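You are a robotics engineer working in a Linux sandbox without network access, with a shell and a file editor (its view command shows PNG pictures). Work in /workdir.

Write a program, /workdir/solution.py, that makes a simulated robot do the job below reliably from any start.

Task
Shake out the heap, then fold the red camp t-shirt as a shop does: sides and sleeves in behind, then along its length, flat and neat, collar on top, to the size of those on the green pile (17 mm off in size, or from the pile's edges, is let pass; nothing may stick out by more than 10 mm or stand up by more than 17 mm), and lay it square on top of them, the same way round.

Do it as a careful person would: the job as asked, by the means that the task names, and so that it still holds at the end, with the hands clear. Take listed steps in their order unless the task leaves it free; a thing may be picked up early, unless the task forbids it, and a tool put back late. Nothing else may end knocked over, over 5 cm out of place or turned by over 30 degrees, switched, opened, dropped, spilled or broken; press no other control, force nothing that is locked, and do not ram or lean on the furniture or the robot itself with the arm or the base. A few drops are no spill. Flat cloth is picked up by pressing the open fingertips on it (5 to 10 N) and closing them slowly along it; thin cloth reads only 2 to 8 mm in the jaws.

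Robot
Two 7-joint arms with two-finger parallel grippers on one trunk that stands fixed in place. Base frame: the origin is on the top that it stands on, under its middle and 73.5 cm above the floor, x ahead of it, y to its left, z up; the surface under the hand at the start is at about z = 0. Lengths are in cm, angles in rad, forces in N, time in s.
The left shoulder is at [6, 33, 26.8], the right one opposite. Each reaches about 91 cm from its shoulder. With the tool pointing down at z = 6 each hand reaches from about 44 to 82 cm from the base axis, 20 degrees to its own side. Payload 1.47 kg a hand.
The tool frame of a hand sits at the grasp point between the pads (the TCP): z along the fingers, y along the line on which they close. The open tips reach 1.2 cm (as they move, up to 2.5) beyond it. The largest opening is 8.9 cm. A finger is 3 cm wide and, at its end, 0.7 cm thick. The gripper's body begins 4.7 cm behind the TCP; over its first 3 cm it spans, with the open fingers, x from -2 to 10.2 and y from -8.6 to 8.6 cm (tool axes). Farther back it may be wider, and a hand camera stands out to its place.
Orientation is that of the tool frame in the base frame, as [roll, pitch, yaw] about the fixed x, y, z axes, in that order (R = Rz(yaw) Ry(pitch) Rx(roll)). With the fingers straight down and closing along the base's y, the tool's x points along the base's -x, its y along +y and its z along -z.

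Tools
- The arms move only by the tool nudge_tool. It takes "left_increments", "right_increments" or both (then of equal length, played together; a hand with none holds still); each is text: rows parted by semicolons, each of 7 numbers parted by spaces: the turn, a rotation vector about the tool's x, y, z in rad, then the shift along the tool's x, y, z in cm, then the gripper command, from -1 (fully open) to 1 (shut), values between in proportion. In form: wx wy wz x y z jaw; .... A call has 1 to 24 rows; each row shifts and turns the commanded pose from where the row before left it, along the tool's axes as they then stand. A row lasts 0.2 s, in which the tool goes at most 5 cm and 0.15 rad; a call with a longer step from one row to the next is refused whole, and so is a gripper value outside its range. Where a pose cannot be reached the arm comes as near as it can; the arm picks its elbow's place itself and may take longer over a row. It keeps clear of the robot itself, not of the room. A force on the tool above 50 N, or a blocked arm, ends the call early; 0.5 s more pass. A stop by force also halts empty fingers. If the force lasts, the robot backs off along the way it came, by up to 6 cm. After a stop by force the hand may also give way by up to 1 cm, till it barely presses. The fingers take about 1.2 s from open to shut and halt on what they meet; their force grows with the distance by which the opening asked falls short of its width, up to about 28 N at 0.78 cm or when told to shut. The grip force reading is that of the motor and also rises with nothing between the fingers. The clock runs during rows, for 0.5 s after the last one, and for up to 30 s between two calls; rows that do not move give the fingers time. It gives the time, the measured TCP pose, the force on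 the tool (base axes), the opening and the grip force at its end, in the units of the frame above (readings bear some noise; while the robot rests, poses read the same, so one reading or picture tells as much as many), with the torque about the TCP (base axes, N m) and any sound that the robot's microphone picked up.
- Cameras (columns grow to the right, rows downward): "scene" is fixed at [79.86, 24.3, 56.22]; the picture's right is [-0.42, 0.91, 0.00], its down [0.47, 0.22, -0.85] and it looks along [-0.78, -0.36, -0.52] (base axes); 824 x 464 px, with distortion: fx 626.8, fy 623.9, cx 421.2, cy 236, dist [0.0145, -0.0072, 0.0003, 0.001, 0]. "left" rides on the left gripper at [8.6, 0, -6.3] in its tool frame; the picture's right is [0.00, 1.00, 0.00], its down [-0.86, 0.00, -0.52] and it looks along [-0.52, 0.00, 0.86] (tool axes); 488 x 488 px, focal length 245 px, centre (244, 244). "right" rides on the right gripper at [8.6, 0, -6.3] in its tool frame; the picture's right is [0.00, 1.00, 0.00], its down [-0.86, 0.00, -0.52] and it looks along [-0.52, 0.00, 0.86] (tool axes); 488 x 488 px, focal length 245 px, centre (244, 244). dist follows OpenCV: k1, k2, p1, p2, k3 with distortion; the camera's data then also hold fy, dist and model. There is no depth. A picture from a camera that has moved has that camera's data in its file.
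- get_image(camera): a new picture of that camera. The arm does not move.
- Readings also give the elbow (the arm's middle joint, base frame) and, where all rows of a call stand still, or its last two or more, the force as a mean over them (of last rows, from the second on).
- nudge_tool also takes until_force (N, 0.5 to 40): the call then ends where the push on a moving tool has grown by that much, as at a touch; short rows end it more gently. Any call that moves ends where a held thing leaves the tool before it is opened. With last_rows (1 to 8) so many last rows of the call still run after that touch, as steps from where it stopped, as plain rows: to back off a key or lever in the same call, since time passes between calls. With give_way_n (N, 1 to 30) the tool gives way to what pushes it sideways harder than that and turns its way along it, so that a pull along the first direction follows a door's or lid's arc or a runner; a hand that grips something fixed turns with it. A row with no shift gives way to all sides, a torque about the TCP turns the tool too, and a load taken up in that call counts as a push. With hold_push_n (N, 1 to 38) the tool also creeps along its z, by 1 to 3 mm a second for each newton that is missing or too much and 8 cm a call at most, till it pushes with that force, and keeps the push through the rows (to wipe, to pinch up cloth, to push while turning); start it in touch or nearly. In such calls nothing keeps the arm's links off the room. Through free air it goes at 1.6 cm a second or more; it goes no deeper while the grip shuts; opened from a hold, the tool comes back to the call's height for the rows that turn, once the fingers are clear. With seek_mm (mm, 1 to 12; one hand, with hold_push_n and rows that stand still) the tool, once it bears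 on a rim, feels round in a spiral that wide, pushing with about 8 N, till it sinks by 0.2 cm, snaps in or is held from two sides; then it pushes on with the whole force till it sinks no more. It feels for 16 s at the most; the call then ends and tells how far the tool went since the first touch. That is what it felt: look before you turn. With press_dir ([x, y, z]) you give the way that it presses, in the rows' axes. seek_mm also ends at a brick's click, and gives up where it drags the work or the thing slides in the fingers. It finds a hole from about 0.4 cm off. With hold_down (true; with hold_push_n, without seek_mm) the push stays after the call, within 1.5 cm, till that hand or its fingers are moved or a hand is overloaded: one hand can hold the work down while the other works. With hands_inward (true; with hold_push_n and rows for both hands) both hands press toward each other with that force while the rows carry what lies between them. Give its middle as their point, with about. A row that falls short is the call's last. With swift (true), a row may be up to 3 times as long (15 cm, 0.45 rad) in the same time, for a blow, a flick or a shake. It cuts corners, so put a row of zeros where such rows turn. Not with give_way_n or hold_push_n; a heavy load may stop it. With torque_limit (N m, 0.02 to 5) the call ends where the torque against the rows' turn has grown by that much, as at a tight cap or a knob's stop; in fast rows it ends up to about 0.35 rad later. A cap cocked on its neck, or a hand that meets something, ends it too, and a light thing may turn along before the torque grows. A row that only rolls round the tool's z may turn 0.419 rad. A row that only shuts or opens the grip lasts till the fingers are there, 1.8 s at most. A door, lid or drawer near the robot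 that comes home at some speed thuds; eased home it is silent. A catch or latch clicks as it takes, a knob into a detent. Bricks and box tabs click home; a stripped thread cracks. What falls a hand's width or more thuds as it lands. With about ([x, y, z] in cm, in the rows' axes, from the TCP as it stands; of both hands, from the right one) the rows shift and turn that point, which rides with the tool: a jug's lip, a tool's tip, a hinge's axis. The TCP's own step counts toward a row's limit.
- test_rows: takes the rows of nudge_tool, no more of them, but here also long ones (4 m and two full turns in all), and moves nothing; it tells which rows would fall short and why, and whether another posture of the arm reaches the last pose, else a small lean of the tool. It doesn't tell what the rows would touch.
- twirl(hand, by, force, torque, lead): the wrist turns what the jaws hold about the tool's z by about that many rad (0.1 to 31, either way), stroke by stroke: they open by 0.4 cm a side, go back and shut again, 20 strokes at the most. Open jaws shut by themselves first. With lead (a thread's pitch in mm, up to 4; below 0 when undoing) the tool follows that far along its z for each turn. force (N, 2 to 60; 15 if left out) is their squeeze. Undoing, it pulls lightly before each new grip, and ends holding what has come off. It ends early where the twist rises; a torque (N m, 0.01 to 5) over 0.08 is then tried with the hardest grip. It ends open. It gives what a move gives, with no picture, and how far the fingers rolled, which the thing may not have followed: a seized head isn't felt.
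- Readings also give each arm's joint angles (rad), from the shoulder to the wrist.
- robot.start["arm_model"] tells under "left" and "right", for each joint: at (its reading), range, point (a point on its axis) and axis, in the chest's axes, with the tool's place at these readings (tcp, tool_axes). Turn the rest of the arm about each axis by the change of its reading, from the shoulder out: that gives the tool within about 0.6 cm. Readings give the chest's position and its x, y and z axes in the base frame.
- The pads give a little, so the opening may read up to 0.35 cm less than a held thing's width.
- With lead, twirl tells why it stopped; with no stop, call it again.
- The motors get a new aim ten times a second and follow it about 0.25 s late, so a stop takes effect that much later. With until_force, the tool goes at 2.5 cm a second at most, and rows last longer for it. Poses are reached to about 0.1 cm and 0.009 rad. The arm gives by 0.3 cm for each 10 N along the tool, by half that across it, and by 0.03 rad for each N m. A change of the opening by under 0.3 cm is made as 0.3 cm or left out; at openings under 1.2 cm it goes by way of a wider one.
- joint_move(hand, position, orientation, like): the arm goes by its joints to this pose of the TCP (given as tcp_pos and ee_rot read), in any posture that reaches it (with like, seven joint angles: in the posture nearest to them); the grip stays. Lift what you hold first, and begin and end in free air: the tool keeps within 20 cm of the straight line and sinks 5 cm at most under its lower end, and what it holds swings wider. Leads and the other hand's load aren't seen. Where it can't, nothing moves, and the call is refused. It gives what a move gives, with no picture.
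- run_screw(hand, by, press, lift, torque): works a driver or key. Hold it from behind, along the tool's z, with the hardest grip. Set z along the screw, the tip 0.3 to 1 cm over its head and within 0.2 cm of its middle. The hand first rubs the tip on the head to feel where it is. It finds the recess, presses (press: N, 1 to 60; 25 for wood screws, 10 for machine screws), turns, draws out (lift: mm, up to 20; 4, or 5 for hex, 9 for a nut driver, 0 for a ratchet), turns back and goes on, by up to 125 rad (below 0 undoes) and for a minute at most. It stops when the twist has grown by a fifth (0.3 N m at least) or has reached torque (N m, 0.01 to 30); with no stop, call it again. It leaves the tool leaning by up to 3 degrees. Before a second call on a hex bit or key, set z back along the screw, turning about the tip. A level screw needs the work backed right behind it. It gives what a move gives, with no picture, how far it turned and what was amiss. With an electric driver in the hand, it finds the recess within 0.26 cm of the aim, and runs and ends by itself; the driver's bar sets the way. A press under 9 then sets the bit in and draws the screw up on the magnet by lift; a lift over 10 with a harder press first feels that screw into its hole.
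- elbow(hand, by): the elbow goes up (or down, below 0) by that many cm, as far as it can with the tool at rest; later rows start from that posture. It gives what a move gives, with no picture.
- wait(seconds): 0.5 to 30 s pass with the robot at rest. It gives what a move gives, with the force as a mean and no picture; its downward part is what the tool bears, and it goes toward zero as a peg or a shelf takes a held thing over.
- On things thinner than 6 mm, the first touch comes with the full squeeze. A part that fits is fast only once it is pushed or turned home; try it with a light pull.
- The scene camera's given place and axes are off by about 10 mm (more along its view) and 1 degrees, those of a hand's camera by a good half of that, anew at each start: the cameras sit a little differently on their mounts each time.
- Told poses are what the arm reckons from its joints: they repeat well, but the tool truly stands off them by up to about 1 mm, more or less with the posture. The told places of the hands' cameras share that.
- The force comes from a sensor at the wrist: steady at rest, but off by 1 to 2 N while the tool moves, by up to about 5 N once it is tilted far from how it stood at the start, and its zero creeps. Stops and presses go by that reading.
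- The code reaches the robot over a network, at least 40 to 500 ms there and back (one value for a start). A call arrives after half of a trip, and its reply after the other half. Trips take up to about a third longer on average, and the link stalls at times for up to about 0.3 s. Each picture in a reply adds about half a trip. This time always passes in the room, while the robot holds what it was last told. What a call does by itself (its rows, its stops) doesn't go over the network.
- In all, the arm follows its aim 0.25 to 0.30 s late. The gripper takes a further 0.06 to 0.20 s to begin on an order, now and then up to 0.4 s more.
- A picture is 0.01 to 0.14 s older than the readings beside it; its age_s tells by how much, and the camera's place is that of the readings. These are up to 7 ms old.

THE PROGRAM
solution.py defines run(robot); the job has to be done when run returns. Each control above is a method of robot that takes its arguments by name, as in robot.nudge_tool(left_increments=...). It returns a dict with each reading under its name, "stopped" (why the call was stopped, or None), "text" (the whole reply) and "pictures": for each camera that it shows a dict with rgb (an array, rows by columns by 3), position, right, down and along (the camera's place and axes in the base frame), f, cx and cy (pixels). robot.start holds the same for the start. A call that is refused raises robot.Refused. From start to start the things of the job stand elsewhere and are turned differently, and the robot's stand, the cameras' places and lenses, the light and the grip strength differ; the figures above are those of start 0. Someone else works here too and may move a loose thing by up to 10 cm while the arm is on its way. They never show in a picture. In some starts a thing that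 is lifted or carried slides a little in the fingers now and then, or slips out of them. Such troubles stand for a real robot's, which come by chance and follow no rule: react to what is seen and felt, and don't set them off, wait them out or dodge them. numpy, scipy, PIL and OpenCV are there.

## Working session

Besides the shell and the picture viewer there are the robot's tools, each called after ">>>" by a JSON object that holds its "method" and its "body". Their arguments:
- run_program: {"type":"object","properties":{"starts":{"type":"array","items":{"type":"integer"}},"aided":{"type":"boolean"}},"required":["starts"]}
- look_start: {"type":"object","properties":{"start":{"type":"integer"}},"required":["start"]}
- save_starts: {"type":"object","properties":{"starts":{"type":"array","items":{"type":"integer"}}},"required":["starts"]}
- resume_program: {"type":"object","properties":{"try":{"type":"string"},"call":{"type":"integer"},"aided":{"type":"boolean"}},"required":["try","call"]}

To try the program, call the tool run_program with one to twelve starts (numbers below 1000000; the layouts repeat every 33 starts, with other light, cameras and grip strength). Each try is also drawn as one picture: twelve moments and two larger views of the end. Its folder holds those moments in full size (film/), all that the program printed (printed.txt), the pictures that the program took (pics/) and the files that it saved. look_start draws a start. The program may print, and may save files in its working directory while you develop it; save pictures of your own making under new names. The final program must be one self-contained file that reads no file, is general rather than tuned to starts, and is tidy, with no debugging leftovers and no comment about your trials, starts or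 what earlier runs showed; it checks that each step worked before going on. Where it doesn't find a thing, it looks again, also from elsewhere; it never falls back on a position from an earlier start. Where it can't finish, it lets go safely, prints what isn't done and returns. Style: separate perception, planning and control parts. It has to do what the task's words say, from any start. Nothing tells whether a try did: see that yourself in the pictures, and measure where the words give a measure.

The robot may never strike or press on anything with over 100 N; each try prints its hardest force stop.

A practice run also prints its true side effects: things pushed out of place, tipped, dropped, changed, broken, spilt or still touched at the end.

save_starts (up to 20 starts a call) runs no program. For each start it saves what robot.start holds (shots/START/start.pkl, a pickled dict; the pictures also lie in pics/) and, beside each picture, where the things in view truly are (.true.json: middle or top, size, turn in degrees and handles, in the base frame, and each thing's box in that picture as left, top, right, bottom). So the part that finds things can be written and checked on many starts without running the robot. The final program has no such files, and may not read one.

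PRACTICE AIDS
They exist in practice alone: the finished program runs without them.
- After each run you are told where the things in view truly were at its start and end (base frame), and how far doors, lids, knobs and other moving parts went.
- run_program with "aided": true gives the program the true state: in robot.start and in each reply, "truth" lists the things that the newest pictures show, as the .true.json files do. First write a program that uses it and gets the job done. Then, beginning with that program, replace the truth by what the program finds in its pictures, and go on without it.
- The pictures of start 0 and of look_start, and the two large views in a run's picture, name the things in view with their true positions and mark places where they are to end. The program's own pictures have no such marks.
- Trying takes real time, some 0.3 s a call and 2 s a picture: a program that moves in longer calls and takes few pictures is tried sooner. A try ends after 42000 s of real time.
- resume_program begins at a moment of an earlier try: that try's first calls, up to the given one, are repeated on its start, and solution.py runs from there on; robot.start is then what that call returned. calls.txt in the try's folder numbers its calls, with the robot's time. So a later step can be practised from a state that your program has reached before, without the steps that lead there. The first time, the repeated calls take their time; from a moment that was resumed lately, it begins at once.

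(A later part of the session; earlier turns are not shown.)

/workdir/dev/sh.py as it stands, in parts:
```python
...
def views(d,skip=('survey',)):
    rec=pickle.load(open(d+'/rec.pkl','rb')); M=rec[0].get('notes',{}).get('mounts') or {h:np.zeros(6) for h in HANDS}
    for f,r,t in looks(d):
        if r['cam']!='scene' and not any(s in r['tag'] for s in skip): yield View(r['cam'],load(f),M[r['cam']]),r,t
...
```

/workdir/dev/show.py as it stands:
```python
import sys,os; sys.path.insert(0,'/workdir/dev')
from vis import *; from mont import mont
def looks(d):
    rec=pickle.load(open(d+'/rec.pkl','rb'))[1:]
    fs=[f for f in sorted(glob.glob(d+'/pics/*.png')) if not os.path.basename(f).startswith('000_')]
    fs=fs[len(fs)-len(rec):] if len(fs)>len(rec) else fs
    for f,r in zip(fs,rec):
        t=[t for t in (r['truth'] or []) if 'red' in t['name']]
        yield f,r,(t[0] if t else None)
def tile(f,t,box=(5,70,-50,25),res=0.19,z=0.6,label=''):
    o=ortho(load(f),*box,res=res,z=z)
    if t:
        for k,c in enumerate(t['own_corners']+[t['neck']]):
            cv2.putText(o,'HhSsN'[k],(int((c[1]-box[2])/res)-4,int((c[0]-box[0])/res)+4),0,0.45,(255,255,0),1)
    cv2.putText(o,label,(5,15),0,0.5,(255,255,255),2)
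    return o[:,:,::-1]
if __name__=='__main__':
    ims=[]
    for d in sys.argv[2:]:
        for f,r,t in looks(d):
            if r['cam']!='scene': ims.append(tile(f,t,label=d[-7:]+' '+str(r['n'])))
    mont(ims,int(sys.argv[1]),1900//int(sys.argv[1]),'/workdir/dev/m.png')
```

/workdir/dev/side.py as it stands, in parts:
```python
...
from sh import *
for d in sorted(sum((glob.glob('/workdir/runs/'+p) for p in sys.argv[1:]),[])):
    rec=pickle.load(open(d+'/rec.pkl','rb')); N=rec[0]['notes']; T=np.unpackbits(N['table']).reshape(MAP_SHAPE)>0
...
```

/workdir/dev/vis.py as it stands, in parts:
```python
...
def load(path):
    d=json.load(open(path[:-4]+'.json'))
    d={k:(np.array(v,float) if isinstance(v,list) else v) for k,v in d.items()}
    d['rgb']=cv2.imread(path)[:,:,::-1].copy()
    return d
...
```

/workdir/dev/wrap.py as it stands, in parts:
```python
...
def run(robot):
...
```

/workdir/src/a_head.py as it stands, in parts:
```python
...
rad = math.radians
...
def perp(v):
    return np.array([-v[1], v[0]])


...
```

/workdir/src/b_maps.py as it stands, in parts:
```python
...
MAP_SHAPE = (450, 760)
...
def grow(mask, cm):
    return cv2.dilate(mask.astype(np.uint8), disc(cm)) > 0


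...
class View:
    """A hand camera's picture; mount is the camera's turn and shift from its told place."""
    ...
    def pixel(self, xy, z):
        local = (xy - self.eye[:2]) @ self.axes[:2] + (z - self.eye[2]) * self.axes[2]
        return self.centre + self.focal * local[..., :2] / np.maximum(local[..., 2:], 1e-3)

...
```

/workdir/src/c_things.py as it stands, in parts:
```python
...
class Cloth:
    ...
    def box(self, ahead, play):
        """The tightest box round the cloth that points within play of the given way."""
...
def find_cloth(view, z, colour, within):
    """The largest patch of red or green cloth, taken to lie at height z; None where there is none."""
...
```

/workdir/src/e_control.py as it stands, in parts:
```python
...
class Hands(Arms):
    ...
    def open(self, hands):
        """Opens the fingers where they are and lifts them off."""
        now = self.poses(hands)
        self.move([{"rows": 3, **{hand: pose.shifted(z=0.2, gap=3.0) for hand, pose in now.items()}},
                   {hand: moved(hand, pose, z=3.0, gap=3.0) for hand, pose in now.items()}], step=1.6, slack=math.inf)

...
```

View /tmp/a.png

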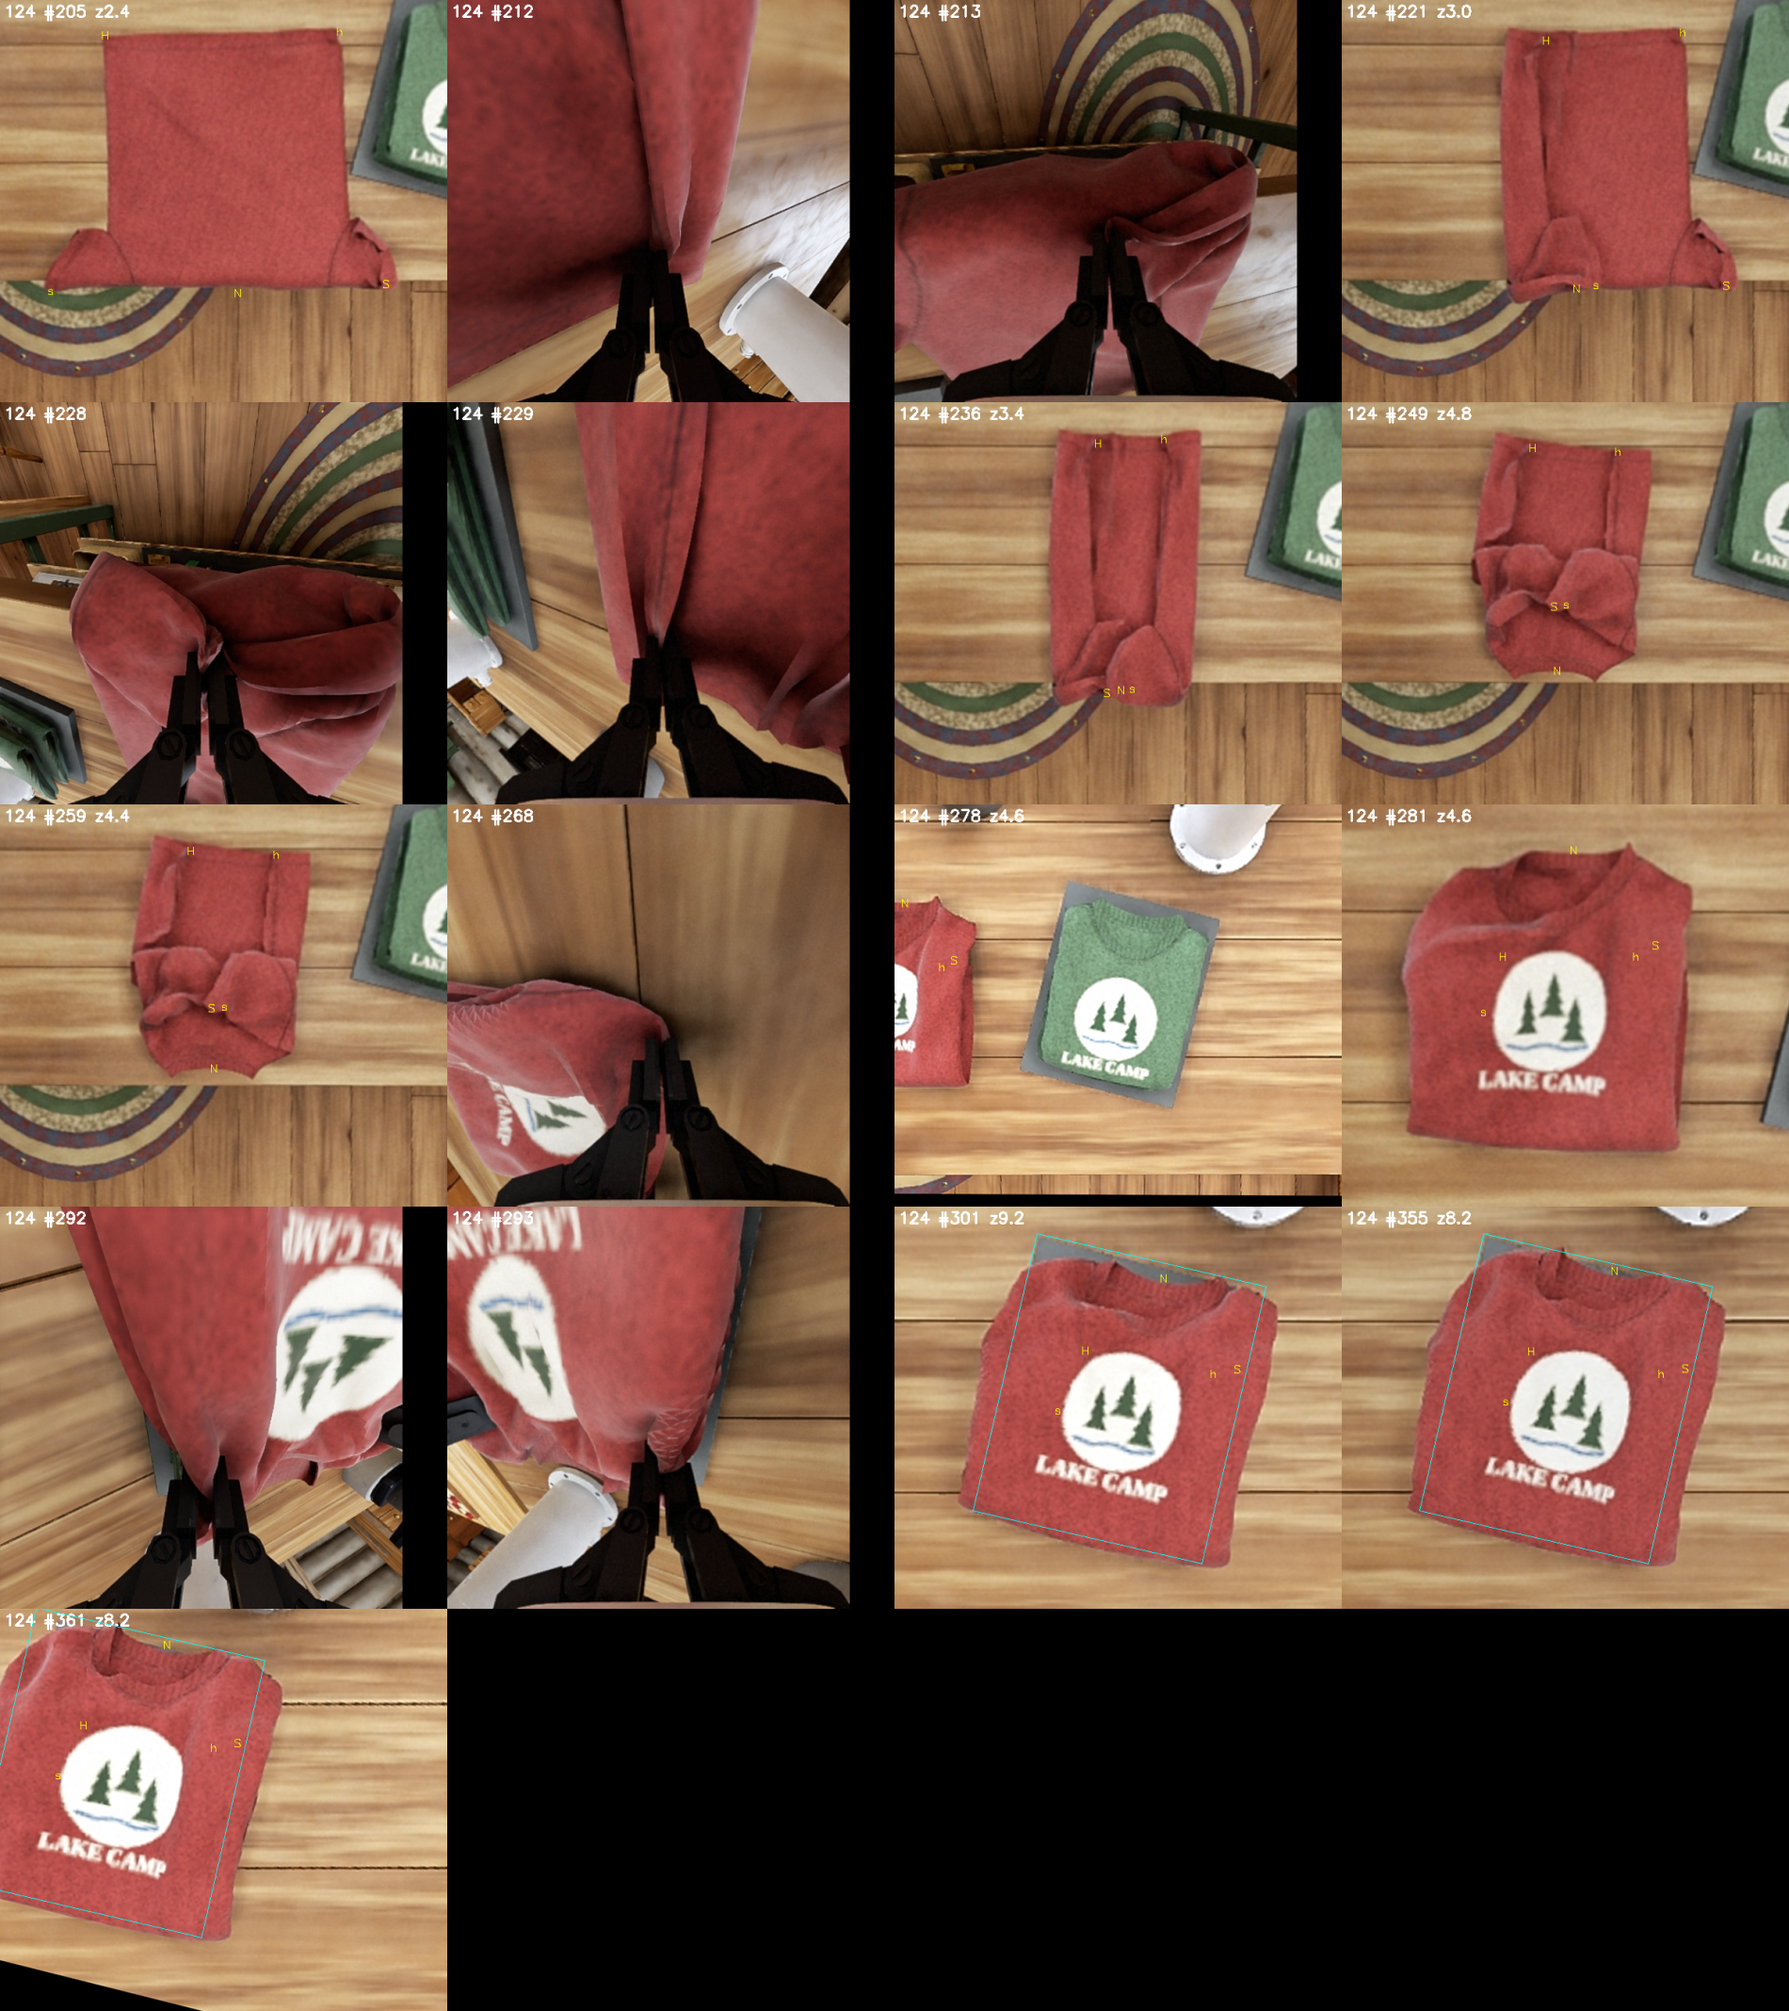

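View /tmp/b.png

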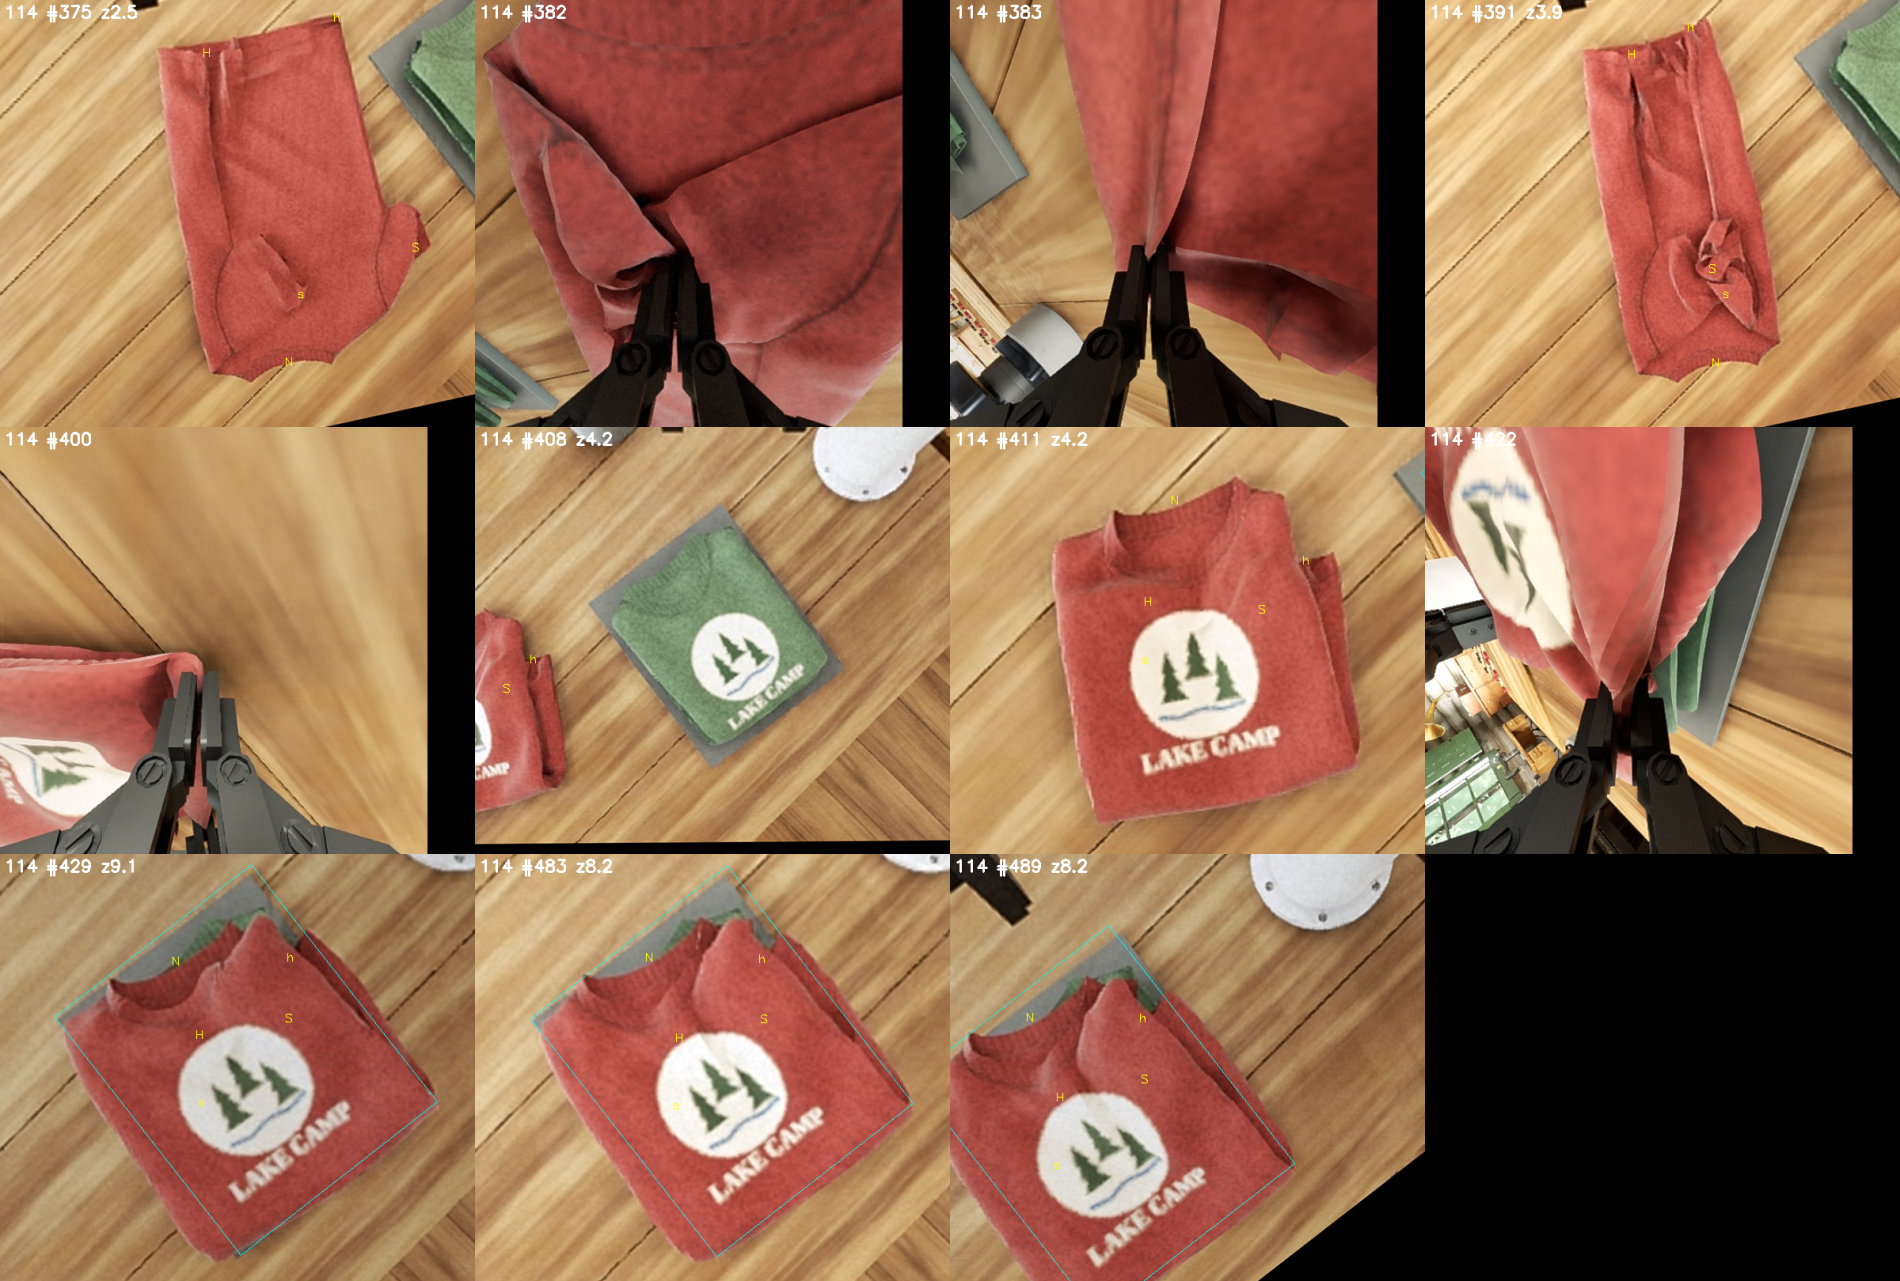

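```bash
cd /workdir && cat > dev/st.py <<'EOF'
from sh import *
"stage views per try: st.py run... : last flat look, after side 1, strip, (pleat), packet, final"
ims=[];rows=[]
import glob
for a in sys.argv[1:]:
  for d in sorted(glob.glob('/workdir/runs/'+a.replace('_','_start'))):
    rec=pickle.load(open(d+'/rec.pkl','rb')); M=rec[0].get('notes',{}).get('mounts'); L=list(looks(d))
    for f,r,t in L: print(d[-3:],r['n'],r['tag'])
EOF
python3 dev/st.py 038_116 | tail -32; cat dev/sh.py | head -60
```

```text
116 60 seek/look
116 62 seek/look
116 63 seek/look
116 72 take_far_tip/look
116 87 seek/look
116 88 seek/look
116 97 take_far_tip/look
116 112 seek/look
116 115 seek/look
116 118 seek/look
116 135 seek/look
116 136 seek/look
116 152 seek/look
116 153 seek/look
116 160 release/peek
116 161 release/peek
116 169 seek/look
116 176 release/peek
116 177 release/peek
116 184 seek/look
116 185 seek/look
116 193 release/peek
116 194 release/peek
116 202 seek/look
116 205 seek/look
116 215 release/peek
116 216 release/peek
116 223 seek/look
116 275 seek/look
116 277 inspect/scan
116 279 inspect/scan
116 281 inspect/scan
import sys; sys.path.insert(0,'/workdir/dev')
from show import *
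exec("".join(open(f'/workdir/src/{n}.py').read() for n in ('a_head','b_maps','c_things')))
def views(d,skip=('survey',)):
    rec=pickle.load(open(d+'/rec.pkl','rb')); M=rec[0].get('notes',{}).get('mounts') or {h:np.zeros(6) for h in HANDS}
    for f,r,t in looks(d):
        if r['cam']!='scene' and not any(s in r['tag'] for s in skip): yield View(r['cam'],load(f),M[r['cam']]),r,t
def top(v,t,label,c=None,half=(27,30),res=0.1,z=0.6):
    c=v.eye[:2] if c is None else c
    X,Y=np.meshgrid(np.arange(-half[0],half[0],res)+c[0],np.arange(-half[1],half[1],res)+c[1],indexing='ij')
    im=cv2.remap(v.rgb,v.pixel(np.stack([X,Y],-1),z).astype(np.float32),None,cv2.INTER_CUBIC)[:,:,::-1].copy()
    if t:
        for k,q in enumerate(t['own_corners']+[t['neck']]):
            cv2.putText(im,'HhSsN'[k],(int((q[1]-Y[0,0])/res)-4,int((q[0]-X[0,0])/res)+4),0,0.5,(0,255,255),1)
        label+=f" z{t['top_z']}"
    cv2.putText(im,label,(5,22),0,0.7,(255,255,255),2); return im
if __name__=='__main__':
    cols=int(sys.argv[1]); ims=[top(v,t,d.split('/')[-1].replace('start','')+' '+str(r['n'])) for d in sys.argv[2:] for v,r,t in views(d)]
    mont(ims,cols,min(600,1900//cols),'/workdir/dev/m.png')
```

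```bash
cd /workdir && cat > dev/st.py <<'EOF'
from sh import *
"stage views per try, aligned with the shirt: st.py run... : flat, side 1, strip, pleat, packet, final"
import glob
RES=float(os.environ.get('RES',0.125))
def tile(v,t,c,ahead,hw,hl,z,lab,lines=()):
    A,B=np.meshgrid(np.arange(-hl,hl,RES),np.arange(-hw,hw,RES),indexing='ij')
    P=c+A[...,None]*ahead+B[...,None]*perp(ahead)
    im=cv2.remap(v.rgb,v.pixel(P,z).astype(np.float32),None,cv2.INTER_CUBIC)[:,:,::-1].copy()
    im=np.clip(im*1.15,0,255).astype(np.uint8)
    for x in lines: 
        for y in range(0,im.shape[0],8): im[y:y+3,int((x+hw)/RES)]=(255,255,0)
    if t:
        for k,q in enumerate(t['own_corners']+[t['neck']]):
            d=np.array(q[:2])-c; cv2.putText(im,'HhSsN'[k],(int((d@perp(ahead)+hw)/RES)-4,int((d@ahead+hl)/RES)+4),0,0.5,(0,255,255),1)
        lab+=f" z{t['top_z']}"
    cv2.putText(im,lab,(3,14),0,0.5,(255,255,255),1); return im
rows=[]
for a in sys.argv[1:]:
  for d in sorted(glob.glob('/workdir/runs/'+a.replace('_','_start'))):
    rec=pickle.load(open(d+'/rec.pkl','rb')); N=rec[0]['notes']; M=N['mounts']; L=list(looks(d))
    table=np.unpackbits(N['table'])[:np.prod(MAP_SHAPE)].reshape(MAP_SHAPE).astype(bool)
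    pk=[i for i,(f,r,t) in enumerate(L) if 'peek' in r['tag']]
    if not pk: continue
    ims=[]; ahead=N['folding']['ahead']; seq=L[pk[0]-1:]
    for i,(f,r,t) in enumerate(seq):
        if r['tag']!='seek/look' or not t: continue
        if i+1<len(seq) and seq[i+1][1]['tag']=='seek/look' and seq[i+1][2] and np.abs(np.array(seq[i+1][2]['own_corners'])-t['own_corners']).max()<0.3: continue
        v=View(r['cam'],load(f),M[r['cam']]); on=t['top_z']>7; low=v.eye[2]<48.5
        z=6.9 if on else 1.8 if low else 0.8
        c=find_cloth(v,z,'red',grow(table,6))
        if not c: continue
        lab=d.split('start')[-1]+' #'+str(r['n'])
        if on:
            if t['top_z']>8.6 and i+1<len(seq) and seq[i+1][1]['tag']=='seek/look' and seq[i+1][2] and seq[i+1][2]['top_z']>7: continue
            P=N['pile']; ims.append(tile(v,t,P['centre'],P['ahead'],14,24,z,lab,(-9.45,9.45)))
        elif i==0:
            b=c.box(ahead,rad(15)); ahead=b.ahead; c0=b.centre; ims.append(tile(v,t,b.centre,ahead,27,24,z,lab))
        else:
            b=c.box(ahead,rad(15)); w=b.width>24
            ims.append(tile(v,t,c0+perp(ahead)*6 if w else b.centre,ahead if w else b.ahead,20 if w else 14,24,z,lab,(-15.45,) if w else (-9.45,9.45)))
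    rows.append(np.hstack(ims))
W=max(r.shape[1] for r in rows)
cv2.imwrite('/workdir/dev/m.png',np.vstack([np.pad(r,((0,2),(0,W-r.shape[1]),(0,0))) for r in rows]))
EOF
python3 dev/st.py 038_103 038_111 038_116 038_117 038_119
```

```text
(no output)
```

View /workdir/dev/m.png

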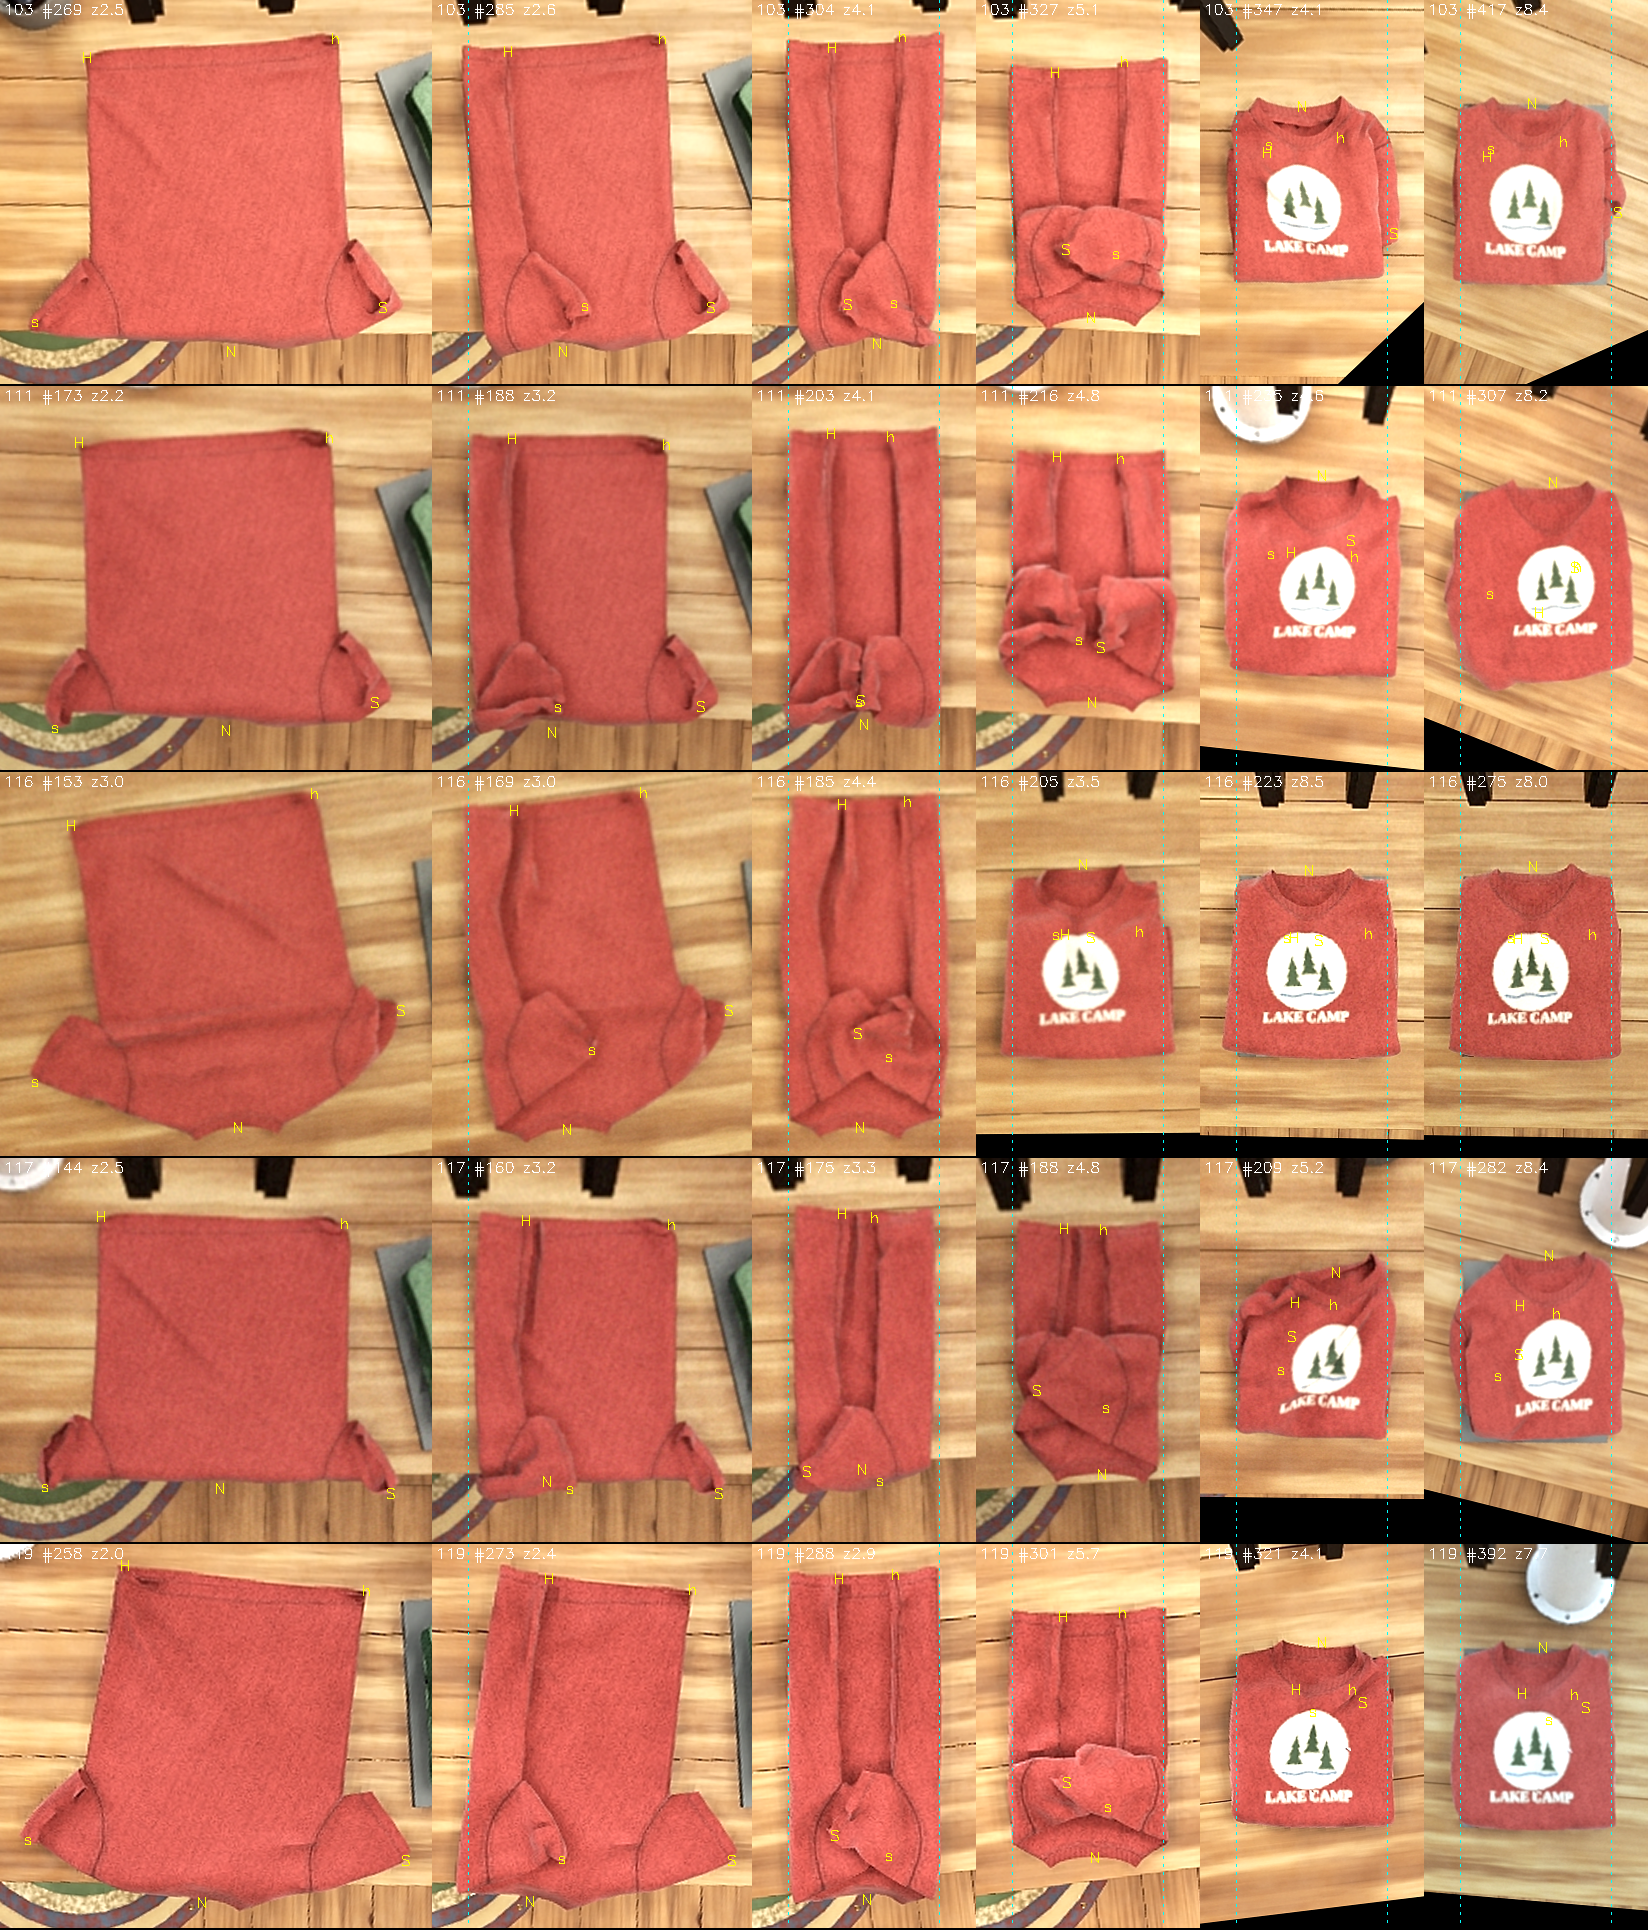

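```bash
cd /workdir && python3 dev/st.py 038_101 038_113 038_120 038_129 038_130
```

```text
(no output)
```

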